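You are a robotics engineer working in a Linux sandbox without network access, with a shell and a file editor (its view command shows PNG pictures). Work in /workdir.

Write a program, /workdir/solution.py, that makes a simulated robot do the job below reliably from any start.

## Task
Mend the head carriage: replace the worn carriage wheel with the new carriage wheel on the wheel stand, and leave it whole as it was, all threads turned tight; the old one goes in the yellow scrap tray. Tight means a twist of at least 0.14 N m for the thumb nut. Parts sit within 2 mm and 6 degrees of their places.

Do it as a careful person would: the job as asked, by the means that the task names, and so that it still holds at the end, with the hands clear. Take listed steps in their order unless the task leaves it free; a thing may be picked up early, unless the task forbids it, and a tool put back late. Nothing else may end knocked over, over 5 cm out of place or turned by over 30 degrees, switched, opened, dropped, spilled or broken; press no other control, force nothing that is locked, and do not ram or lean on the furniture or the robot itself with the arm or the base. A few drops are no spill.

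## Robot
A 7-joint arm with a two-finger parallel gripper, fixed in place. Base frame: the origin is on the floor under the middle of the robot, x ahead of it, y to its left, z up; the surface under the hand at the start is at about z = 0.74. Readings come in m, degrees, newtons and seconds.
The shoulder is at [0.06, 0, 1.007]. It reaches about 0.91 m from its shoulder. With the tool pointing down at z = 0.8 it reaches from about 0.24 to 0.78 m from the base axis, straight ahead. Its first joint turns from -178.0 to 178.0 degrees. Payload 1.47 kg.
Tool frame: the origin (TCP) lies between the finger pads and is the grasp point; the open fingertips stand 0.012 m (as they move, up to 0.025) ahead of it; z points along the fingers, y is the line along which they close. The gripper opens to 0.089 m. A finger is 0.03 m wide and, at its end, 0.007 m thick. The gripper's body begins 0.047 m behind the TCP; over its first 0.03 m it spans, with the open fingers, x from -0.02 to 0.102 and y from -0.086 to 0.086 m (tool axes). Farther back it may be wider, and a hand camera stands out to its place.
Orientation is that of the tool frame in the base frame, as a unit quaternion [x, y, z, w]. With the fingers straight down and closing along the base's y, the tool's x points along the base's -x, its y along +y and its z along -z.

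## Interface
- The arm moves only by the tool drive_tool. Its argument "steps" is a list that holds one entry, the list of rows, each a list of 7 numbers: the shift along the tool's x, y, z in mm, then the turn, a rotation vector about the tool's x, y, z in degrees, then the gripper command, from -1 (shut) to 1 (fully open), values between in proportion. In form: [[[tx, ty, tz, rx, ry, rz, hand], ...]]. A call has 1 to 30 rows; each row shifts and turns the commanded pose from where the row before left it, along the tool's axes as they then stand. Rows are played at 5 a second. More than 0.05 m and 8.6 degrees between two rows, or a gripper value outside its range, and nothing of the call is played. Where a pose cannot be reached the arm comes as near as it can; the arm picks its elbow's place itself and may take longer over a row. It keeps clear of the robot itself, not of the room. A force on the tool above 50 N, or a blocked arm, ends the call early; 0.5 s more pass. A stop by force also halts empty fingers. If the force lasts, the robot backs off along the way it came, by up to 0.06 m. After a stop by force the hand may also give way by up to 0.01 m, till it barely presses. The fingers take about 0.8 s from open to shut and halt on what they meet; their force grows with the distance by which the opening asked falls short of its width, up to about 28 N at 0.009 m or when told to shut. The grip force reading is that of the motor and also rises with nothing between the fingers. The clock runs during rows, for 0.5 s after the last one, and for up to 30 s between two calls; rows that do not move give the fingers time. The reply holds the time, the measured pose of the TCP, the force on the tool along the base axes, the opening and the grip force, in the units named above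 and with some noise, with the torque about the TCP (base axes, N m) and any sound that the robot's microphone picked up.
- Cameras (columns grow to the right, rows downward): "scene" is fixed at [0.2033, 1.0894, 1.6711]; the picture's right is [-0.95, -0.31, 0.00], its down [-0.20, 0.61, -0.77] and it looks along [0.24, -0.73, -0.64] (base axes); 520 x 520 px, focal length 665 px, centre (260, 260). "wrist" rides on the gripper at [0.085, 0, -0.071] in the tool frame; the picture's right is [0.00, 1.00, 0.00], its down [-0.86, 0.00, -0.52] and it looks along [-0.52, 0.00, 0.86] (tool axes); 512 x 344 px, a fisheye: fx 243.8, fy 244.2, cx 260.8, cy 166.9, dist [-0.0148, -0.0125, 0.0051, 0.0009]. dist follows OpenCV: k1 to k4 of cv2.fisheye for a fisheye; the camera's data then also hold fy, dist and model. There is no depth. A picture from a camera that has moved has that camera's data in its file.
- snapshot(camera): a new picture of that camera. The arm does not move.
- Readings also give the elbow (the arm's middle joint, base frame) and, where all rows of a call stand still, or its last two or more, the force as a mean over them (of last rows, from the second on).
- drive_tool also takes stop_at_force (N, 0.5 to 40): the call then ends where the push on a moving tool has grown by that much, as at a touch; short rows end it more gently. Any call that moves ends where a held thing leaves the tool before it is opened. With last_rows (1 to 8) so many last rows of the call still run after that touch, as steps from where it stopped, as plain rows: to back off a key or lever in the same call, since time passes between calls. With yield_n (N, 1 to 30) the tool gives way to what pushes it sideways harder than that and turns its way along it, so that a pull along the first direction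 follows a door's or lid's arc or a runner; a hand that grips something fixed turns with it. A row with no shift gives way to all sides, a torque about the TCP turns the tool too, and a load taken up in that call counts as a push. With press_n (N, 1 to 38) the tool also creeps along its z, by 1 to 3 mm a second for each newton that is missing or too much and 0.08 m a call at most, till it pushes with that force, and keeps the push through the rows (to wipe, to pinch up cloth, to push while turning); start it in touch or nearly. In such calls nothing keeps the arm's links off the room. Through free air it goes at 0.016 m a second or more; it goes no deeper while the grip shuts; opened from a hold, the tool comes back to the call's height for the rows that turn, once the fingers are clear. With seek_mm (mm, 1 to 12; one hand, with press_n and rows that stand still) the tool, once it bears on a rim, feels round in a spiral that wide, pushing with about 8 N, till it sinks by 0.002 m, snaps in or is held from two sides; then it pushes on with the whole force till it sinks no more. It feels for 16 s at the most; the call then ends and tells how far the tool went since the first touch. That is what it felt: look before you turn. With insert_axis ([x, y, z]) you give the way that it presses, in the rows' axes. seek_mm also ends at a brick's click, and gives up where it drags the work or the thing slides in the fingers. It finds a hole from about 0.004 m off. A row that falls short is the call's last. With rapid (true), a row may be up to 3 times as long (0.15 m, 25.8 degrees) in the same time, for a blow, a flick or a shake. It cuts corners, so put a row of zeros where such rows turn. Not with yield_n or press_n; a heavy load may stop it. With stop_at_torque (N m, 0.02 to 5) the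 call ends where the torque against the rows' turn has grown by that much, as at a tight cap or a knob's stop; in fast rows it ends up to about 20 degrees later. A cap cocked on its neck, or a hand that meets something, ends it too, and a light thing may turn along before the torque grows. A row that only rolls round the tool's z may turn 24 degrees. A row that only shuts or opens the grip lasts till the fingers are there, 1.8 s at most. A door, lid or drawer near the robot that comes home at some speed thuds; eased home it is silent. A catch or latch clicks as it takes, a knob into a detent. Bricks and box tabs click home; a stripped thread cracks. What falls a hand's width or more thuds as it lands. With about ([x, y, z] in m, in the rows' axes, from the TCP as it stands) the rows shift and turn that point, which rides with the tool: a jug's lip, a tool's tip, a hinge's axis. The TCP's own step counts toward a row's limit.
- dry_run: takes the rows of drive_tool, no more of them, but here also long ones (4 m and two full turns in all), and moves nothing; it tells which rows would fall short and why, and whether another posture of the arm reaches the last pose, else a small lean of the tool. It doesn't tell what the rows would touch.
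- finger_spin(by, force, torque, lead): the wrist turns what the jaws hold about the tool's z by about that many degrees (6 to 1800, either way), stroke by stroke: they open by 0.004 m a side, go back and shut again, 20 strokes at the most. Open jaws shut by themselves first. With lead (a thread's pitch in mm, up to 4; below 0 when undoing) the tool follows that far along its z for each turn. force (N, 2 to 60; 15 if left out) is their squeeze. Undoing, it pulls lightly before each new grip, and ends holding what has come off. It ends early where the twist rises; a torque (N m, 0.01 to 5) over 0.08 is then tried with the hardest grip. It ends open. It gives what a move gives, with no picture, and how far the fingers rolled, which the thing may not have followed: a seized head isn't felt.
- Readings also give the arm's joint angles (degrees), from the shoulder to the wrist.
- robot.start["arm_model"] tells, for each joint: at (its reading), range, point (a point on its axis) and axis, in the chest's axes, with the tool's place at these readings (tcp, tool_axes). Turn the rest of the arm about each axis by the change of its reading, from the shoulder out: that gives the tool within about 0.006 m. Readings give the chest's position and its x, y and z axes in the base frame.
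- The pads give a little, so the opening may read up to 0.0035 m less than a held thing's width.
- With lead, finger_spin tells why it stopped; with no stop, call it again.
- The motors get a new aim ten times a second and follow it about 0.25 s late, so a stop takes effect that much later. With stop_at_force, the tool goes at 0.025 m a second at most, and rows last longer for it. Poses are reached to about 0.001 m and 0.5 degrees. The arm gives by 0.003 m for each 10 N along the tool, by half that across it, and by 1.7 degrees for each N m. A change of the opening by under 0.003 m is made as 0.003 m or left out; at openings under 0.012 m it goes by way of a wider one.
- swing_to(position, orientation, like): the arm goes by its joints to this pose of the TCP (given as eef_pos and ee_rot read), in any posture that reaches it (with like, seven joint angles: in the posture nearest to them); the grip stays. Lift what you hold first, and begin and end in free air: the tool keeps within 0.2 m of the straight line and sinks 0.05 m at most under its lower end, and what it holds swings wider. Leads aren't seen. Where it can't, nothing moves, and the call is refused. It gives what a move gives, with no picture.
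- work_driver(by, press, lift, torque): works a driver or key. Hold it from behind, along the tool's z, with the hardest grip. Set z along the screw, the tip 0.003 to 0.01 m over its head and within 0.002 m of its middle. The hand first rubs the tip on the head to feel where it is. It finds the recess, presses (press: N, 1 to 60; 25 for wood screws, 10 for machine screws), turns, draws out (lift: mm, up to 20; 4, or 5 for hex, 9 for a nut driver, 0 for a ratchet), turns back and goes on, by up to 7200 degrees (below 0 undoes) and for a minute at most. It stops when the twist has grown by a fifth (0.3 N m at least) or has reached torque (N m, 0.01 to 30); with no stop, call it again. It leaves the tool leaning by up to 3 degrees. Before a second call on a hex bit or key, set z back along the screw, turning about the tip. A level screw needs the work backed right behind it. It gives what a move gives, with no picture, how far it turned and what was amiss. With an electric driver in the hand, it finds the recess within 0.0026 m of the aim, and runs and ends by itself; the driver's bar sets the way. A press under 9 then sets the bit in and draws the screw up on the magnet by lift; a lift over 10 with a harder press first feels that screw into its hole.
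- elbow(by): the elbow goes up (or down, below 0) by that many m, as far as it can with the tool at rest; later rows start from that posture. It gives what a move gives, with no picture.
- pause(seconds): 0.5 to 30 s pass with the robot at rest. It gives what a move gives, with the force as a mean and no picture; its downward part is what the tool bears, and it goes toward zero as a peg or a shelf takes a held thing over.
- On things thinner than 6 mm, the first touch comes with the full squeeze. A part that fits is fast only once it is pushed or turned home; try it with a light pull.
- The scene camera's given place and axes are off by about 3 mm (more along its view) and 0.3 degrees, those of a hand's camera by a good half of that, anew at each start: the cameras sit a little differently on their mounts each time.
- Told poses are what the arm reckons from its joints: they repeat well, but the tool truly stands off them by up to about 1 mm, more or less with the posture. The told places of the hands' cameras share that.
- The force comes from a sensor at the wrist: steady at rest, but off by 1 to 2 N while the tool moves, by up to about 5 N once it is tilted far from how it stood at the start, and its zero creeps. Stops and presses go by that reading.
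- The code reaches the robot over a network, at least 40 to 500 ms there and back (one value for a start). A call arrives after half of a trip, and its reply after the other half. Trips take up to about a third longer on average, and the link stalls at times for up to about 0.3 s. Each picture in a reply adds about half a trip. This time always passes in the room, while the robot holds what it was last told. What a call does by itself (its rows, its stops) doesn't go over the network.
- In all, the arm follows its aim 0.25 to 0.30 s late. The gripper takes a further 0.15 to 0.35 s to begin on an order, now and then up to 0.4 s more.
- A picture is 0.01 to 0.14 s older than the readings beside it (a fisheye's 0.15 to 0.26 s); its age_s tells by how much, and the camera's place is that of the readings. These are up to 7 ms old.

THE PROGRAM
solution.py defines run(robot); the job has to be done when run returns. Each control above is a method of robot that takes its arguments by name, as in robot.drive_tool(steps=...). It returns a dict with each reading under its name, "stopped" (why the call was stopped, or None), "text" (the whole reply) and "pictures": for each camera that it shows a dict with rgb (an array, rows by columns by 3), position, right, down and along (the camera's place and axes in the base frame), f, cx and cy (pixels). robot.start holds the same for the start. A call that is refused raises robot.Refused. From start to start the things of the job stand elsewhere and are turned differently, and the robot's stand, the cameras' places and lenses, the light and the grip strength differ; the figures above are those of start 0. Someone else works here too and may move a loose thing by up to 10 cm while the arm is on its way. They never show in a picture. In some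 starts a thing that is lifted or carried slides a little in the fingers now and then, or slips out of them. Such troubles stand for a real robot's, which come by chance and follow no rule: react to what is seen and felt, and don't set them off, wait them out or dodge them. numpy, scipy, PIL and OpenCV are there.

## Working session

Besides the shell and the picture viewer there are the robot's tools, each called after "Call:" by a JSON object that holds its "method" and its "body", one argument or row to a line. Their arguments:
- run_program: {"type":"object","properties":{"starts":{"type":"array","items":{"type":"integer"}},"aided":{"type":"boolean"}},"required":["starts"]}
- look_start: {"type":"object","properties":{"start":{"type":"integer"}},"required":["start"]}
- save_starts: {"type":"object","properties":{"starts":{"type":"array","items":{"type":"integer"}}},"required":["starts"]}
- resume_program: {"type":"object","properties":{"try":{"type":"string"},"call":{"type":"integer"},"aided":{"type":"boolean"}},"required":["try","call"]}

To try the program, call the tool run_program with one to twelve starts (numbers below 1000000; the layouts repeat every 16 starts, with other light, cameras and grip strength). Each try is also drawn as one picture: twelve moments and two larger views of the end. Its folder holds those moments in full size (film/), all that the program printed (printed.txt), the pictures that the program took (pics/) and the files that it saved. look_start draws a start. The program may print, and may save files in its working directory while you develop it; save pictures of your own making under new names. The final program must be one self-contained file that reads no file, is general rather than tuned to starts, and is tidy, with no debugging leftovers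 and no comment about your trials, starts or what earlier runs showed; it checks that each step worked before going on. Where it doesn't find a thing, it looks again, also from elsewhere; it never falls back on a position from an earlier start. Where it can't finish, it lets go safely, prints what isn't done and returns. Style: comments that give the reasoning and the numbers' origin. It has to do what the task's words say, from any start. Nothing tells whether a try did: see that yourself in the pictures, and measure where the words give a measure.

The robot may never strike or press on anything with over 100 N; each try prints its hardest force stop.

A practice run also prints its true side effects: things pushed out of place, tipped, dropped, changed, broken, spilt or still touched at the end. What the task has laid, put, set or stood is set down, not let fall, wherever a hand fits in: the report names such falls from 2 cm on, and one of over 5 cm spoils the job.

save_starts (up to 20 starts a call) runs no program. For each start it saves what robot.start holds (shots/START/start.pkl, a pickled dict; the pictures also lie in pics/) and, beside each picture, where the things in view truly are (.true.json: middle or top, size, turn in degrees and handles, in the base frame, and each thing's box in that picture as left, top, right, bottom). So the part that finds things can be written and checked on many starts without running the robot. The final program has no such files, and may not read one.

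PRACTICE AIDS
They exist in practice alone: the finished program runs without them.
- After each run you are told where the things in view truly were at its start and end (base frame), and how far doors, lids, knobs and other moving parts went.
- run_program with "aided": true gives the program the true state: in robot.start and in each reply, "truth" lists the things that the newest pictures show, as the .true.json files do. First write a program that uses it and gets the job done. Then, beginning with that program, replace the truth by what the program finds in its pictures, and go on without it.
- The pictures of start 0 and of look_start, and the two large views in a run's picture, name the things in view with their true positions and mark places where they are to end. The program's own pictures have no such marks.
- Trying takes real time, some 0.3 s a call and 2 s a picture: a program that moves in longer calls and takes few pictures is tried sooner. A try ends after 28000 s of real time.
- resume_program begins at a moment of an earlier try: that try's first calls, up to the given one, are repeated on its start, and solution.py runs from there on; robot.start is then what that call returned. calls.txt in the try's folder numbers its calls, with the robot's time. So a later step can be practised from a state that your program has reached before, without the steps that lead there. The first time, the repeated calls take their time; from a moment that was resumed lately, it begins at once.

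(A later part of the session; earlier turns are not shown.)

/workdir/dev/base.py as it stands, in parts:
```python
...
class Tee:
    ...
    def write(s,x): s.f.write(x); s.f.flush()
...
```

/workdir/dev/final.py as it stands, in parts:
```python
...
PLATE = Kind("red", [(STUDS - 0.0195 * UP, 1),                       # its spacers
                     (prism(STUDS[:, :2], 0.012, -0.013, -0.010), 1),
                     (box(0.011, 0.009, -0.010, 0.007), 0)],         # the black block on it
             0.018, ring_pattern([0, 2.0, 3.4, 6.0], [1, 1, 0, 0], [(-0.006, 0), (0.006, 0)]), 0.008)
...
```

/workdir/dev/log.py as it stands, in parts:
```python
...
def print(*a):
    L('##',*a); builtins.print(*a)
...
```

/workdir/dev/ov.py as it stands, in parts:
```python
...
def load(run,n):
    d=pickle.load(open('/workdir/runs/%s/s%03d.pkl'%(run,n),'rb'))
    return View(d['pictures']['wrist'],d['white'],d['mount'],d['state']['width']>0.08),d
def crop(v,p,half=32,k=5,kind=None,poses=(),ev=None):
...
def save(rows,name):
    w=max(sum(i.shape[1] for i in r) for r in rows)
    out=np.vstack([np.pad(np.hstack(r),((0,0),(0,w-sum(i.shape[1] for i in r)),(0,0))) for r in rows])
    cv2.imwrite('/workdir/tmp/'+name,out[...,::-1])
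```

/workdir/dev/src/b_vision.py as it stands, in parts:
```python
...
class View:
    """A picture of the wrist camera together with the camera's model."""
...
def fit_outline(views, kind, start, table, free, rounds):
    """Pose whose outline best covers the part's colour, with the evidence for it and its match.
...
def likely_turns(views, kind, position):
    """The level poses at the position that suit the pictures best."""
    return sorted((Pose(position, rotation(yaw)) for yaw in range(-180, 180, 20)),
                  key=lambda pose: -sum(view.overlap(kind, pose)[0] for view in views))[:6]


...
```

```bash
cd /workdir; cat dev/src/f_job.py
```

```text
# --------------------------------------------------------------------------------------- job

STROKE = 60             # degrees; any further and a finger meets the block on the plate
STROKE_FEED = 0.0001    # a little less than the thread's 0.8 mm a turn, which the pads make up
STROKE_OPENING = 0.031  # just clear of the nut
MOST_TURNS = 10         # a nut takes a good six
TIGHT = 0.17            # N m; the task asks for 0.14, and a mean of three readings is good to 0.02
TIGHT_AIM = 0.21        # well short of the 0.35 N m at which the pads slip
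ROUNDS = 14             # of looking and acting, for each step


class Job(Hands):
    """The steps of the repair."""

    def __init__(self, robot):
        super().__init__(robot)
        self.nuts, self.plate, self.old_wheel, self.new_wheel = [], None, None, None

    def steps(self):
        """Each step returns True once it has seen that it is done, and is called again until then."""
        numbers = range(len(STUDS))
        return [("find the carriage", self.find_carriage),
                *((f"take off thumb nut {n + 1}", partial(self.take_off_nut, n)) for n in numbers),
                ("take off the front plate", self.take_off_plate),
                ("tell the worn wheel from the others", self.find_wheels),
                ("put the worn wheel in the scrap tray", self.scrap_old_wheel),
                ("fit the new wheel", lambda: self.put_on(self.new_wheel)),
                ("put the front plate back", lambda: self.put_on(self.plate)),
                *((f"screw thumb nut {n + 1} tight", partial(self.put_on_nut, n)) for n in numbers[::-1]),
                ("see that the worn wheel is still in the tray", self.scrap_old_wheel)]

    def achieve(self, step):
        trouble, charted = "it does not come right", self.plate is None
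        for _ in range(ROUNDS):
            try:
                if not charted:
                    self.chart_table()
                    charted = True
                if step():
                    return
            except Mishap as mishap:
                print(f"Trying again: {mishap}.")
                trouble, charted = str(mishap), self.plate is None
                self.free_hand()
        raise GiveUp(trouble)

    # ---- getting to know the carriage

    def sight_carriage(self):
        """Look over the table ahead, then to either side; the arm keeps short of anything tall."""
        table = self.bench.table
        for direction, distance in ((5, 0.42), (5, 0.32), (40, 0.42), (-35, 0.42)):
            ahead = rotation(direction)[:, 0]
            pose = Pose(at_height(SHOULDER + distance * ahead, table + 0.25), rotation(direction, -35))
            self.arm.swing(pose)
            self.arm.move(pose)
            view = self.view()
            for place in view.candidates(PLATE, at_height(pose.position + 0.2 * ahead, table + 0.033), 0.25):
                plate = fit_level([view], PLATE, at_height(place, table + PLATE_SEAT), table)
                if plate is not None:
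                    return plate
        raise GiveUp("the carriage is not in sight")

    def touch_table(self):
        """One camera cannot tell the table's height to a millimetre, but the fingertips can."""
        bench, arm = self.bench, self.arm
        for spot in bench.free_spots(0.05, bench.carriage.position - 0.1 * rotation(bearing(
                bench.carriage.position))[:, 0]):
            pose = Pose(spot, rotation(bearing(spot)))
            self.travel(pose.shifted(0.025 * UP), STROKE_OPENING)
            if arm.feel(pose.shifted(-0.025 * UP), 0.001, 3):
                bench.table = arm.hand.z - FINGERTIP
                return
        raise Mishap("the table was not felt")

    def find_carriage(self):
        bench = self.bench
        if bench.carriage is not None:
            self.chart_table()      # a repeat: first get clear of the table
        bench.carriage = self.sight_carriage()
        self.chart_table()
        self.touch_table()
        place = at_height(bench.carriage.position, bench.table + PLATE_SEAT)
        views = [self.view_from(pose) for pose in self.viewpoints(place)]
        rough = fit_level(views, PLATE, place, bench.table) if len(views) > 1 else None
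        if rough is None:
            raise Mishap("the carriage is not where it seemed to be")
        self.mount, bench.carriage = fit_mount(views, rough)
        self.plate = Part("front plate", PLATE, bench.carriage, bench.carriage)
        for stud in bench.carriage.apply(STUDS):
            nut, wheel = (Pose(at_height(stud, bench.table + z)) for z in (NUT_SEAT, WHEEL_SEAT))
            self.nuts.append(Part("thumb nut", NUT, nut, nut))
            bench.parts.append(Part("wheel", WHEEL, wheel, wheel))
        bench.parts += [self.plate, *self.nuts]
        return True

    def find_wheels(self):
        """The worn wheel has the grey tyre; the new one is on the green stand nearest to the carriage."""
        bench = self.bench
        wheels = [part for part in bench.parts if part.kind is WHEEL]
        stands = [place for place in self.overview.candidates(
            STAND, at_height(bench.carriage.position, bench.table + 0.004), 0.4) if bench.safe_to_visit(place)]
        views = [self.view_from(pose) for pose in self.viewpoints(bench.carriage.position)]
        shades = [np.median([view.tyre_shade(wheel.pose.position) for view in views]) for wheel in wheels]
        if max(shades) < 1.5 * np.median(shades):
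            raise Mishap("no wheel looks more worn than the others")
        self.old_wheel = wheels[np.argmax(shades)]
        self.old_wheel.name, self.old_wheel.kind = "worn wheel", WORN_WHEEL
        # Without a stand in sight, the search starts from the carriage.
        place = min(stands, key=lambda place: apart(place, bench.carriage.position), default=bench.carriage.position)
        seat = Pose(at_height(self.nuts[np.argmax(shades)].seat.position, self.old_wheel.seat.z),
                    self.nuts[np.argmax(shades)].seat.axes)
        self.new_wheel = Part("new wheel", WHEEL, Pose(at_height(place, bench.table + WHEEL_ON_STAND)), seat,
                              seated=False)
        bench.parts.append(self.new_wheel)
        return True

    # ---- threads

    def stroke_start(self, nut):
        """The hand's attitude at the anticlockwise end of a stroke.

        In mid stroke the fingers stand square to the line from the nut to the block, which keeps
        them clear of it; of the two ways round, the one nearer to the arm's bearing is in reach.
        """
        line = heading(nut.seat.position - self.bench.carriage.position)
        middle = bearing(nut.seat.position) + wrap(2 * (line - bearing(nut.seat.position))) / 2
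        return rotation(middle + STROKE / 2)

    def strokes(self, direction):
        """Rows for half a turn, clockwise for direction 1: open, go back, shut, turn; three times."""
        row, turn = self.arm.row, direction * STROKE / 3
        self.arm.opening, self.arm.holding = SHUT, False
        return 3 * ([row(opening=STROKE_OPENING)] + 3 * [row(0.0, -turn, STROKE_OPENING)]
                    + [row(), row(direction * STROKE_FEED, turn)] + 2 * [row(0.0, turn)])

    def comes_off(self):
        """Pull the gripped nut by 3 mm: if its thread still holds, the arm gives instead, with 5 to 10 N."""
        arm = self.arm
        start = arm.hand.z
        arm.play([arm.row(-0.003), arm.row(), arm.row()])
        if arm.hand.z - start > 0.0015:
            return True
        arm.play([arm.row(0.003)])
        return False

    def on_stud(self, nut):
        return (apart(nut.pose.position, nut.seat.position) < 0.003 and nut.pose.tilt < 6
                and nut.pose.z > nut.seat.z - 0.008)

    def reach_for_nut(self, nut):
        """Centre the open fingers on a nut that is on its stud."""
        untouched = nut.level = nut.seated  # else its height, and so what the last look shows, is unsure
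        nut.pose = Pose(at_height(nut.seat.position, nut.pose.z), self.stroke_start(nut))
        self.reach_for(nut, nut.pose, STROKE_OPENING)
        if untouched:
            # Seen from the very pose in which the nut will come back, the camera's errors cancel then.
            found = self.view().find_mark(NUT, nut.pose)
            nut.seat = nut.pose = Pose(nut.pose.position if found is None else found, nut.pose.axes)
            self.arm.settle(nut.pose)
        nut.seated = False

    def unscrew(self, nut):
        """Turn the nut until it comes off; it is then held. Turns beyond the thread's end do no harm."""
        arm = self.arm
        for _ in range(MOST_TURNS):
            nut.pose = arm.hand
            if not arm.play(self.strokes(-1)) or not arm.play(self.strokes(-1)) or arm.empty:
                raise Mishap("the thumb nut got away from the fingers")
            # Straight after an undoing stroke, since the least turn back would catch the thread again.
            self.held, self.grip, arm.holding = nut, Pose(np.zeros(3)), True
            if self.comes_off():
                return
            self.held, arm.holding = None, False
        raise Mishap("the thumb nut does not come off")

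    def start_thread(self, nut):
        """Set the held nut on the tip of its stud and give it its first turn."""
        arm = self.arm
        tip = nut.seat.at_height(self.bench.table + STUD_TIP - NUT.bottom) @ self.grip.inverse()
        self.aim_at(tip)
        if not arm.feel(tip.shifted(-0.004 * UP), 0.0005, 4):
            raise Mishap("the thumb nut missed its stud")
        # Slowly, so that a crossed thread is felt before it is forced.
        if not arm.play(10 * [arm.row(0.0, STROKE / 10)], stop_at_torque=0.1):
            arm.move(Pose(arm.hand.position, tip.axes))
            raise Mishap("the thread is crossed")
        if self.comes_off():
            raise Mishap("the thread did not catch")
        self.held = None
        arm.fingers(STROKE_OPENING)
        nut.pose = Pose(at_height(nut.seat.position, tip.z - 0.001), nut.seat.axes)
        arm.settle(nut.pose)

    def nut_is_down(self, nut):
        """From beside the open fingers the camera looks at 45 degrees, so height shows as a shift."""
        self.arm.settle(nut.seat)
        found = self.view().find_mark(NUT, nut.seat, 0.009)
        if found is None:
            raise Mishap("the thumb nut is not on its stud")
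        return apart(found, nut.seat.position) < 0.0012

    def screw_down(self, nut):
        """Run the nut down from the stroke's anticlockwise end until it bears; True if it is then home."""
        arm = self.arm
        arm.play([arm.row(0.0, STROKE / 3)] * 3)
        for _ in range(2 * MOST_TURNS):
            if not arm.play(self.strokes(1), stop_at_torque=0.1):
                break
            if arm.empty:
                raise Mishap("the thumb nut got away from the fingers")
            if arm.aim.z < nut.seat.z - 0.001:
                arm.play([arm.row(-0.001)])
        arm.fingers(STROKE_OPENING)
        return self.nut_is_down(nut)

    def tighten(self):
        """Turn on by degrees until the twist, read at rest, is enough."""
        arm = self.arm
        arm.play(2 * [arm.row()])
        zero = arm.reading["wrist_torque"][2]
        arm.fingers(SHUT)
        twists = [0.0] * 3
        if not arm.play(STROKE // 2 * [arm.row(0.0, 1.0)], stop_at_torque=0.12):
            while np.mean(twists[-3:]) < TIGHT_AIM and len(twists) < STROKE // 2:
                arm.play([arm.row(0.0, 1.0), arm.row()])
                twists.append(arm.reading["wrist_torque"][2] - zero)
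        arm.fingers(STROKE_OPENING)
        return np.mean(twists[-3:])

    # ---- the steps

    def lies_aside(self, part):
        return part.level and (apart(part.pose.position, self.bench.carriage.position)
                               > CARRIAGE_RADIUS + part.kind.radius)

    def take_off_nut(self, number):
        nut = self.nuts[number]
        if not nut.seated:
            self.locate(nut)
        if self.lies_aside(nut):
            return True
        if self.on_stud(nut):
            self.reach_for_nut(nut)
            self.unscrew(nut)
        else:
            self.pick_up(nut)
        self.park()
        return False

    def take_off_plate(self):
        plate = self.plate
        untouched = plate.seated
        if not untouched:
            self.locate(plate)
        if self.lies_aside(plate):
            return True
        if self.pick_up(plate) and untouched:
            plate.seat = Pose(self.arm.hand.apply(self.grip.position), plate.seat.axes)
        self.park()
        return False

    def pose_in_tray(self):
        """The hand's pose that rests the held wheel in the tray; a far tray takes a lean to reach."""
        bench, middle, options = self.bench, self.bench.tray.position, []
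        heights = bench.heights(self.held)
        for turn in range(-90, 91, 30):
            for lean in (0, -10, -20, -30):
                hand = self.resting_pose(middle, rotation(bearing(middle) + turn, lean), bench.table + TRAY_FLOOR)
                options.append((bench.crowding(heights, hand, WHEEL.width + FINGER_ROOM) + abs(turn) / 200
                                + (hand @ self.grip).tilt / 20, hand))
        return self.cheapest_in_reach(options, "the scrap tray")[1]

    def scrap_old_wheel(self):
        bench, wheel = self.bench, self.old_wheel
        if bench.tray is None:
            raise Mishap("the scrap tray is not in sight")
        if not wheel.seated:
            self.locate(wheel)
            bench.tray = bench.find_tray(self.view(), wheel.pose.position, 0.15) or bench.tray
            if bench.in_tray(wheel.pose.position):
                return True
        self.pick_up(wheel)
        for _ in range(3):
            tray, hand = bench.tray, self.pose_in_tray()
            self.carry_over(hand)
            # The tray may have been moved since the overview.
            bench.tray = bench.find_tray(self.view(), tray.position, 0.15)
            if bench.tray is None:
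                break
            if apart(bench.tray.position, tray.position) < 0.012:
                self.set_down(hand)
                return False
        raise Mishap("the scrap tray is no longer where it was")

    def aim_at(self, hand):
        """Bring the held part exactly over its place, provided that it has not slid in the fingers."""
        self.carry_over(hand)
        seen = self.seen_grip()
        if seen is None or np.linalg.norm(seen.position - self.grip.position) > 0.0013:
            raise Mishap(f"the {self.held.name} has slid in the fingers")
        self.arm.settle(hand.at_height(self.arm.aim.z))

    def put_on(self, part):
        """Slide the wheel or the plate down the studs."""
        arm = self.arm
        self.locate(part)
        if part.level and apart(part.pose.position, part.seat.position) < 0.003 and (
                part.kind is WHEEL or abs(wrap(part.pose.yaw - part.seat.yaw)) < 5):
            part.pose, part.seated = part.seat, True
            return True
        if not self.pick_up(part):
            self.park()
            return False
        # The holes have half a millimetre of play, which at the plate's apex is under a degree.
        for turn in (0.0, 0.8, -0.8):
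            hand = part.seat @ Pose(np.zeros(3), rotation(turn)) @ self.grip.inverse()
            self.aim_at(hand)
            arm.feel(hand.shifted(-0.003 * UP), 0.001, 5)
            for _ in range(2):
                if arm.hand.z - hand.z > 0.0015:
                    arm.play(5 * [arm.row()], press_n=8, seek_mm=4)
            if arm.hand.z - hand.z <= 0.0015:
                self.let_go()
                return False
        raise Mishap(f"the {part.name} does not go onto the studs")

    def put_on_nut(self, number):
        nut = self.nuts[number]
        self.locate(nut)
        if self.on_stud(nut):
            self.reach_for_nut(nut)
        elif self.pick_up(nut):
            self.start_thread(nut)
        else:
            self.park()
            return False
        # A stop short of the plate may be chance; a second one means that the thread is crossed.
        if not (self.screw_down(nut) or self.screw_down(nut)):
            self.unscrew(nut)
            raise Mishap("the thumb nut does not run down")
        nut.pose, nut.seated = nut.seat, True
        for _ in range(4):
            twist = self.tighten()
            if self.nut_is_down(nut) and twist >= TIGHT:
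                print(f"Thumb nut {number + 1} holds {twist:.2f} N m.")
                return True
        raise Mishap("the thumb nut does not get tight")

    def withdraw(self):
        """Put down whatever is held and take the hand well clear."""
        try:
            self.free_hand()
        except (Mishap, GiveUp, self.robot.Refused):
            if self.held is not None:
                self.arm.feel(self.arm.aim.at_height(self.bench.table), 0.002, 3)
                self.let_go()
        self.arm.play(self.arm.rows_through([self.arm.aim.at_height(self.bench.table + 0.2)], 0.02))


def run(robot):
    job = Job(robot)
    steps = job.steps()
    try:
        while steps:
            job.achieve(steps[0][1])
            steps.pop(0)
        print("The new wheel is in, the carriage is whole and tight, the worn wheel is in the tray.")
    except (GiveUp, Mishap, robot.Refused) as reason:
        print(f"Stopped: {reason}. Not done: {'; '.join(name for name, _ in steps)}.")
    job.withdraw()
```

```bash
cd /workdir; for s in 7 3 15 5; do echo "=== $s"; grep -n '##' runs/019_start$s/log.txt; done; echo; sed -n 1,90p runs/019_start7/log.txt | cut -c1-220
```

```text
=== 7
23:## Trying again: the carriage is not where it seemed to be.
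51:## Trying again: the carriage is not where it seemed to be.
79:## Trying again: the carriage is not where it seemed to be.
566:## Trying again: the fingers met something beside the front plate.
674:## Thumb nut 3 holds 0.21 N m.
773:## Thumb nut 2 holds 0.21 N m.
861:## Thumb nut 1 holds 0.24 N m.
881:## The new wheel is in, the carriage is whole and tight, the worn wheel is in the tray.
=== 3
476:## Trying again: the fingers met something beside the front plate.
583:## Thumb nut 3 holds 0.22 N m.
670:## Thumb nut 2 holds 0.24 N m.
759:## Thumb nut 1 holds 0.25 N m.
779:## The new wheel is in, the carriage is whole and tight, the worn wheel is in the tray.
=== 15
470:## Trying again: the fingers met something beside the front plate.
623:## Thumb nut 3 holds 0.22 N m.
662:## Trying again: the thumb nut has slid in the fingers.
761:## Thumb nut 2 holds 0.22 N m.
848:## Thumb nut 1 holds 0.23 N m.
868:## The new wheel is in, the carriage is whole and tight, the worn wheel is in the tray.
=== 5
479:## Trying again: the fingers met something beside the front plate.
586:## Thumb nut 3 holds 0.22 N m.
609:## Trying again: the thumb nut is no longer where it was.
706:## Trying again: the part slipped out of the fingers.
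827:## Thumb nut 2 holds 0.21 N m.
915:## Thumb nut 1 holds 0.22 N m.
935:## The new wheel is in, the carriage is whole and tight, the worn wheel is in the tray.

> find_carriage
> sight_carriage
      swing c1 t3 [0.4781 0.037  0.99  ] [  5.1 -34.9  -0. ] F [0.1, 0.3, 0.9] Tz 0.01 w 0.0888 j [-9, -12, 9]  
      drive2 c2 t4 [0.4783 0.0362 0.9898] [  4.8 -35.    0.3] F [0.2, 0.2, 0.3] Tz 0.01 w 0.0888 j [-10, -12, 9]  
      snap 1 call 3
      swing c4 t6 [0.3787 0.0277 0.9898] [  4.9 -35.1   0.1] F [0.0, 0.2, 0.3] Tz 0.01 w 0.0888 j [0, 0, 0]  
      drive2 c5 t8 [0.379  0.0278 0.99  ] [  4.8 -35.1   0.3] F [0.0, 0.0, 0.2] Tz 0.03 w 0.0888 j [0, 0, 0]  
      snap 2 call 6
< sight_carriage [0.6976 0.1382 0.7835] [7.3 0.  0. ] cpu 0.8
> chart_table
      drive6 c7 t10 [0.5513 0.1067 1.0091] [ 12.6 -24.9  -0.3] F [-0.2, 0.0, 0.2] Tz 0.02 w 0.0888 j [3, 1, -1]  
      snap 3 call 8
< chart_table tray [0.6948 0.3744 0.74  ] [-90.1   0.    0. ] cpu 0.5
      drive8 c9 t13 [0.5711 0.1164 0.7645] [12.5  0.  -0.1] F [0.0, -0.1, 0.0] Tz 0.0 w 0.0304 j [4, -3, 2]  
      drive30 c10 t19 [0.5716 0.1159 0.7437] [12.5  0.  -0.1] F [0.1, 0.0, 0.2] Tz 0.0 w 0.0304 j [3, -3, 2] {'stop_at_force': 3} stopped in row 24: the force on the tool changed by as much as was ask
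      drive5 c12 t20 [0.5716 0.1162 0.8161] [12.5 -0.1 -0.2] F [-0.2, -0.1, 0.2] Tz 0.0 w 0.0304 j [4, -2, 2]  
      drive5 c13 t22 [0.6969 0.1384 0.8297] [12.4  0.1  0.1] F [0.1, 0.1, 0.3] Tz 0.0 w 0.0883 j [3, -2, 1]  
      snap 4 call 14
      drive12 c16 t26 [0.6979 0.1383 0.8303] [-67.6   0.2  -0.1] F [-0.2, 0.0, -0.1] Tz 0.0 w 0.0883 j [-11, 9, 75]  
      snap 5 call 17
      drive22 c19 t31 [0.6978 0.1379 0.83  ] [92.3  0.2  0. ] F [0.2, -0.1, 0.0] Tz -0.01 w 0.0883 j [18, -14, -73]  
      snap 6 call 20
## Trying again: the carriage is not where it seemed to be.
> free_hand
> find_carriage
> chart_table
      drive15 c21 t36 [0.5506 0.1063 1.0099] [ 12.2 -25.    0.1] F [0.1, 0.1, 0.2] Tz 0.01 w 0.0883 j [20, 9, -6]  
      snap 7 call 22
< chart_table tray [0.693  0.374  0.7405] [-90.   0.   0.] cpu 0.3
> sight_carriage
      swing c23 t38 [0.4784 0.0366 0.9903] [  4.9 -34.9   0. ] F [-0.1, 0.0, 0.1] Tz 0.03 w 0.0883 j [-9, -13, 9]  
      drive2 c24 t39 [0.4787 0.0364 0.9903] [  4.9 -34.8   0. ] F [0.1, 0.1, 0.3] Tz 0.02 w 0.0883 j [-9, -12, 9]  
      snap 8 call 25
      swing c26 t41 [0.3779 0.0282 0.9903] [  5.  -35.4  -0.1] F [-0.1, 0.6, 0.3] Tz -0.02 w 0.0883 j [0, 0, 0]  
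      drive2 c27 t42 [0.3795 0.028  0.9913] [  5.4 -34.5  -0.1] F [0.0, 0.2, 0.1] Tz 0.01 w 0.0883 j [0, 0, 0]  
      snap 9 call 28
< sight_carriage [0.6968 0.1377 0.784 ] [7.1 0.  0. ] cpu 0.6
> chart_table
      drive6 c29 t45 [0.5516 0.1055 1.0094] [ 12.3 -24.8  -0.1] F [0.0, 0.2, 0.4] Tz 0.01 w 0.0883 j [3, 1, -1]  
      snap 10 call 30
< chart_table tray [0.6931 0.3732 0.7405] [-90.3   0.    0. ] cpu 0.4
      drive8 c31 t48 [0.5703 0.1158 0.7652] [12.7 -0.1  0.1] F [0.0, 0.1, 0.5] Tz 0.0 w 0.0308 j [3, -2, 1]  
      drive30 c32 t53 [0.571  0.1158 0.7436] [12.7 -0.1  0.1] F [0.1, -0.2, 0.2] Tz 0.0 w 0.0308 j [3, -2, 1] {'stop_at_force': 3} stopped in row 24: the force on the tool changed by as much as was ask
      drive5 c34 t55 [0.5708 0.1165 0.816 ] [12.7 -0.2  0.1] F [-0.2, 0.1, 0.1] Tz -0.01 w 0.0308 j [3, -1, 1]  
      drive5 c35 t57 [0.6967 0.1371 0.8293] [12.3  0.3  0.2] F [0.0, -0.1, 0.0] Tz 0.01 w 0.0883 j [3, -2, 1]  
      snap 11 call 36
      drive12 c38 t60 [0.697  0.1374 0.8298] [-68.    0.1  -0.1] F [0.0, 0.0, 0.0] Tz 0.0 w 0.0883 j [-12, 9, 75]  
      snap 12 call 39
      drive22 c41 t66 [0.6968 0.138  0.83  ] [91.9  0.  -0.2] F [0.0, -0.2, 0.2] Tz 0.0 w 0.0883 j [17, -13, -73]  
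      snap 13 call 42
## Trying again: the carriage is not where it seemed to be.
> free_hand
> find_carriage
> chart_table
      drive15 c43 t71 [0.551  0.1054 1.0104] [ 12.4 -24.7  -0.1] F [0.0, 0.3, 0.0] Tz 0.01 w 0.0883 j [19, 8, -6]  
      snap 14 call 44
< chart_table tray [0.6927 0.3736 0.7404] [-90.1   0.    0. ] cpu 0.3
> sight_carriage
      swing c45 t72 [0.4787 0.0365 0.9904] [  5.1 -35.2  -0.2] F [0.1, 0.0, 0.1] Tz 0.03 w 0.0883 j [-10, -13, 10]  
      drive2 c46 t74 [0.4783 0.0368 0.99  ] [  4.9 -34.7   0.2] F [0.1, 0.2, 0.2] Tz 0.02 w 0.0883 j [-10, -13, 9]  
      snap 15 call 47
      swing c48 t76 [0.3789 0.0277 0.9899] [  4.9 -35.2   0.1] F [0.3, 0.0, 0.3] Tz 0.03 w 0.0883 j [0, 0, 0]  
      drive2 c49 t77 [0.379  0.028  0.9913] [  5.1 -34.7  -0.1] F [-0.2, 0.1, 0.0] Tz 0.02 w 0.0883 j [0, 0, 0]  
      snap 16 call 50
< sight_carriage [0.6964 0.1377 0.7839] [6.2 0.  0. ] cpu 0.7
> chart_table
      drive6 c51 t79 [0.5494 0.1064 1.0097] [ 12.3 -25.1  -0.3] F [0.0, -0.1, 0.2] Tz 0.03 w 0.0883 j [3, 1, 0]  
      snap 17 call 52
< chart_table tray [0.6936 0.3738 0.7404] [-89.9   0.    0. ] cpu 0.4
      drive8 c53 t82 [0.572  0.1165 0.765 ] [12.6 -0.1  0.2] F [0.0, 0.0, 0.3] Tz 0.0 w 0.0304 j [3, -2, 1]  
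      drive30 c54 t88 [0.572  0.1162 0.7437] [12.6 -0.1  0.1] F [-0.1, 0.1, 0.5] Tz 0.0 w 0.0304 j [3, -2, 2] {'stop_at_force': 3} stopped in row 24: the force on the tool changed by as much as was ask
      drive5 c56 t90 [0.5718 0.1161 0.8154] [12.6 -0.1  0.2] F [-0.1, -0.2, 0.2] Tz 0.0 w 0.0304 j [3, -1, 1]  
      drive5 c57 t92 [0.6961 0.1379 0.8297] [12.6  0.4 -0.1] F [0.1, -0.1, -0.2] Tz 0.0 w 0.0888 j [3, -2, 1]  
      snap 18 call 58
      drive12 c60 t95 [0.697  0.1376 0.8303] [-67.8  -0.1  -0.1] F [-0.1, -0.2, 0.0] Tz 0.0 w 0.0888 j [-12, 9, 75]  
      snap 19 call 61
      drive22 c63 t101 [0.6965 0.1379 0.8303] [92.3  0.2  0. ] F [0.0, 0.1, -0.2] Tz 0.0 w 0.0888 j [18, -14, -73]  
      snap 20 call 64
## Trying again: the carriage is not where it seemed to be.
> free_hand
> find_carriage
> chart_table
      drive15 c65 t106 [0.5497 0.1064 1.0105] [ 12.3 -25.1  -0.1] F [0.1, 0.1, 0.1] Tz 0.02 w 0.0888 j [19, 8, -6]  
      snap 21 call 66
< chart_table tray [0.6926 0.3735 0.7405] [-90.2   0.    0. ] cpu 0.3
> sight_carriage
      swing c67 t108 [0.4785 0.0372 0.9905] [  5.1 -34.9   0.1] F [0.2, 0.0, 0.1] Tz 0.04 w 0.0888 j [-10, -12, 9]  
      drive2 c68 t109 [0.4789 0.0365 0.9901] [  5.1 -34.9   0.1] F [0.0, 0.3, 0.3] Tz 0.0 w 0.0888 j [-10, -12, 9]  
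      snap 22 call 69
< sight_carriage [0.6909 0.1386 0.784 ] [1.9 0.  0. ] cpu 0.2
```

```bash
cd /workdir; cat dev/ov.py; cat dev/sub.py; ls dev
```

```text
# overlay crops: ov.py run first last  x y z
import sys,pickle
exec(open('/workdir/dev/final.py').read())
def load(run,n):
    d=pickle.load(open('/workdir/runs/%s/s%03d.pkl'%(run,n),'rb'))
    return View(d['pictures']['wrist'],d['white'],d['mount'],d['state']['width']>0.08),d
def crop(v,p,half=32,k=5,kind=None,poses=(),ev=None):
    c=v.project(np.array(p)).round().astype(int)
    img=np.uint8(np.clip(v.rgb*150,0,255))
    if ev: img=np.uint8(np.dstack([v.evidence(ev)*127+128]*3))
    img=cv2.copyMakeBorder(img,200,200,200,200,cv2.BORDER_CONSTANT)
    c=np.clip(c,-100,[611,443])
    o=cv2.resize(img[200+c[1]-half:200+c[1]+half,200+c[0]-half:200+c[0]+half],None,fx=k,fy=k,interpolation=cv2.INTER_CUBIC)
    for pose,col in zip(poses,[(0,255,0),(0,0,255),(255,0,255)]):
        for pts,_ in kind.solids:
            h=cv2.convexHull(np.int32((v.project(pose.apply(pts))-c+half+0.5)*k))
            cv2.polylines(o,[h],True,col,1)
    return o
def save(rows,name):
    w=max(sum(i.shape[1] for i in r) for r in rows)
    out=np.vstack([np.pad(np.hstack(r),((0,0),(0,w-sum(i.shape[1] for i in r)),(0,0))) for r in rows])
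    cv2.imwrite('/workdir/tmp/'+name,out[...,::-1])
def sub(p,*pairs):
    p='/workdir/dev/src/'+p; s=open(p).read()
    for a,b in pairs:
        assert s.count(a)==1,(s.count(a),a)
        s=s.replace(a,b)
    open(p,'w').write(s)
base.py
build.sh
cam.py
crops.py
e1.py
e10.py
e11.py
e12.py
e2.py
e3.py
e4.py
e5.py
e6.py
e7.py
e8.py
e9.py
f.sh
final.py
log.py
mont.py
ov.py
src
sub.py
t.py
t1.py
t2.py
t3.py
t4.py
t5.py
t6.py
t7.py
x_short.py
zoom.py
```

```bash
cd /workdir; sed -n 90,112p runs/019_start7/log.txt | cut -c1-220; cat > dev/t8.py <<'E'
exec(open('/workdir/dev/ov.py').read())
run='019_start7'
vs=[load(run,n)[0] for n in (4,5,6)]
d=load(run,4)[1]
for t in d['truth']: print(t['name'],t.get('centre'),t.get('yaw'))
place=np.array([0.6976,0.1382,0.784])
for s in likely_turns(vs,PLATE,place):
    p,f,m=fit_outline(vs,PLATE,s,0.7405,[0,1,5],3); print(s.yaw,p.position,p.yaw,f,m)
p,f,m=max((fit_outline(vs,PLATE,s,0.7405,[0,1,5],3) for s in likely_turns(vs,PLATE,place)),key=lambda x:x[1])
save([[crop(v,place,70,3,PLATE,[p]) for v in vs],[crop(v,place,70,3,PLATE,[p],ev='red') for v in vs]],'a.png')
v=load(run,1)[0]; v2=load(run,2)[0]
save([[crop(x,place,50,4) for x in (v,v2)],[crop(x,place,50,4,ev='red') for x in (v,v2)]],'b.png')
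E
python3 dev/t8.py
```

```text
< sight_carriage [0.6909 0.1386 0.784 ] [1.9 0.  0. ] cpu 0.2
> chart_table
      drive4 c70 t111 [0.544  0.1058 1.0106] [ 12.  -25.1   0.2] F [0.1, 0.1, 0.0] Tz 0.02 w 0.0888 j [-9, -4, 4]  
      snap 23 call 71
< chart_table tray [0.6931 0.374  0.7405] [-89.9   0.    0. ] cpu 0.3
      drive8 c72 t114 [0.5711 0.1151 0.7654] [12.9  0.  -0.3] F [0.0, -0.3, -0.2] Tz 0.0 w 0.0313 j [-8, 5, -3]  
      drive30 c73 t119 [0.571  0.1159 0.7437] [12.9  0.  -0.3] F [-0.2, -0.3, 0.4] Tz 0.0 w 0.0313 j [-8, 6, -4] {'stop_at_force': 3} stopped in row 24: the force on the tool changed by as much as was ask
      drive5 c75 t121 [0.5718 0.1152 0.8159] [12.9  0.2 -0.4] F [0.1, 0.1, -0.2] Tz 0.0 w 0.0313 j [-8, 4, -2]  
      drive5 c76 t123 [0.6906 0.1382 0.8302] [12.3 -0.2  0.6] F [0.1, -0.2, -0.2] Tz 0.0 w 0.0888 j [-7, 6, -3]  
      snap 24 call 77
      drive12 c79 t126 [0.6904 0.1379 0.8301] [-67.8  -0.2  -0.1] F [0.1, -0.2, -0.2] Tz -0.01 w 0.0888 j [-21, 16, 72]  
      snap 25 call 80
      drive22 c82 t132 [0.6904 0.1386 0.8308] [92.3 -0.2 -0.3] F [-0.2, -0.3, -0.3] Tz 0.01 w 0.0888 j [8, -6, -77]  
      snap 26 call 83
< find_carriage [0.6931 0.1393 0.784 ] [-0.1  0.   0. ] table 0.7405 mount [ 1.7715 -0.3682 -4.2086 -1.0017  1.3166  0.3181] white [150. 152. 140.] cpu 1.8
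> chart_table
      drive15 c84 t137 [0.5468 0.1065 1.0109] [ 12.3 -24.8   0.2] F [0.0, 0.0, 0.2] Tz 0.03 w 0.0888 j [9, 4, -3]  
      snap 27 call 85
< chart_table tray [0.6941 0.3737 0.7405] [-89.9   0.    0. ] cpu 0.5
> take_off_nut 0
> reach_for_nut thumb nut
      drive10 c86 t140 [0.7173 0.1115 0.8135] [-20.7   0.1   0.3] F [-0.1, 0.3, 0.2] Tz -0.01 w 0.0308 j [7, -6, 33]  
      snap 28 call 87
carriage wheel [0.716, 0.166, 0.759] -90.0
carriage wheel [0.716, 0.11, 0.759] -90.0
carriage wheel [0.628, -0.023, 0.757] -113.0
front plate [0.686, 0.138, 0.778] -90.0
thumb nut [0.716, 0.166, 0.78] -90.0
thumb nut [0.716, 0.11, 0.78] -90.0
thumb nut [0.655, 0.138, 0.78] -90.0
worn carriage wheel [0.655, 0.138, 0.759] -90.0
yellow scrap tray None -90.0
wheel stand [0.628, -0.023, 0.748] -113.0
carriage leaflet [0.927, 0.226, 0.873] -76.0
scrap tray [0.695, 0.368, 0.752] -90.0
blue stepper driver [0.71, -0.145, 0.755] -90.0
gold stepper driver [0.658, -0.145, 0.755] -90.0
antistatic mat [0.71, -0.17, 0.742] -90.0
gold stepper driver [0.71, -0.195, 0.755] -90.0
119.99999999999999 [0.6968016  0.13626803 0.784     ] 120.48148171822038 5637.89404296875 0.4030950224791041
0.0 [0.69208585 0.14044968 0.784     ] 0.3777901145853877 7956.038818359375 0.5861427188781032
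-119.99999999999999 [0.69679646 0.14306267 0.784     ] -122.42158674687951 5541.1407470703125 0.3991487171042126
-140.0 [0.69677039 0.14277819 0.784     ] -122.71835661028307 5543.1646728515625 0.3994486610498119
140.0 [0.69691588 0.13618355 0.784     ] 120.76052827709641 5637.8040771484375 0.4031601457661529
-19.999999999999996 [0.6921651  0.14039807 0.784     ] 0.09267028669806925 7952.2080078125 0.5852191411148762Traceback (most recent call last):
  File "/workdir/dev/t8.py", line 11, in <module>
    v=load(run,1)[0]; v2=load(run,2)[0]
      ~~~~^^^^^^^
  File "<string>", line 6, in load
  File "<string>", line 215, in __init__
TypeError: unsupported operand type(s) for /: 'int' and 'NoneType'
```

```bash
cd /workdir; python3 - <<'E'
s=open('dev/ov.py').read()
s=s.replace("    return View(d['pictures']","    if d['white'] is None: d['white']=pickle.load(open('/workdir/runs/%s/s%03d.pkl'%(run,n+1),'rb'))['white']\n    return View(d['pictures']")
open('dev/ov.py','w').write(s)
E
python3 dev/t8.py >/dev/null
```

```text
(no output)
```

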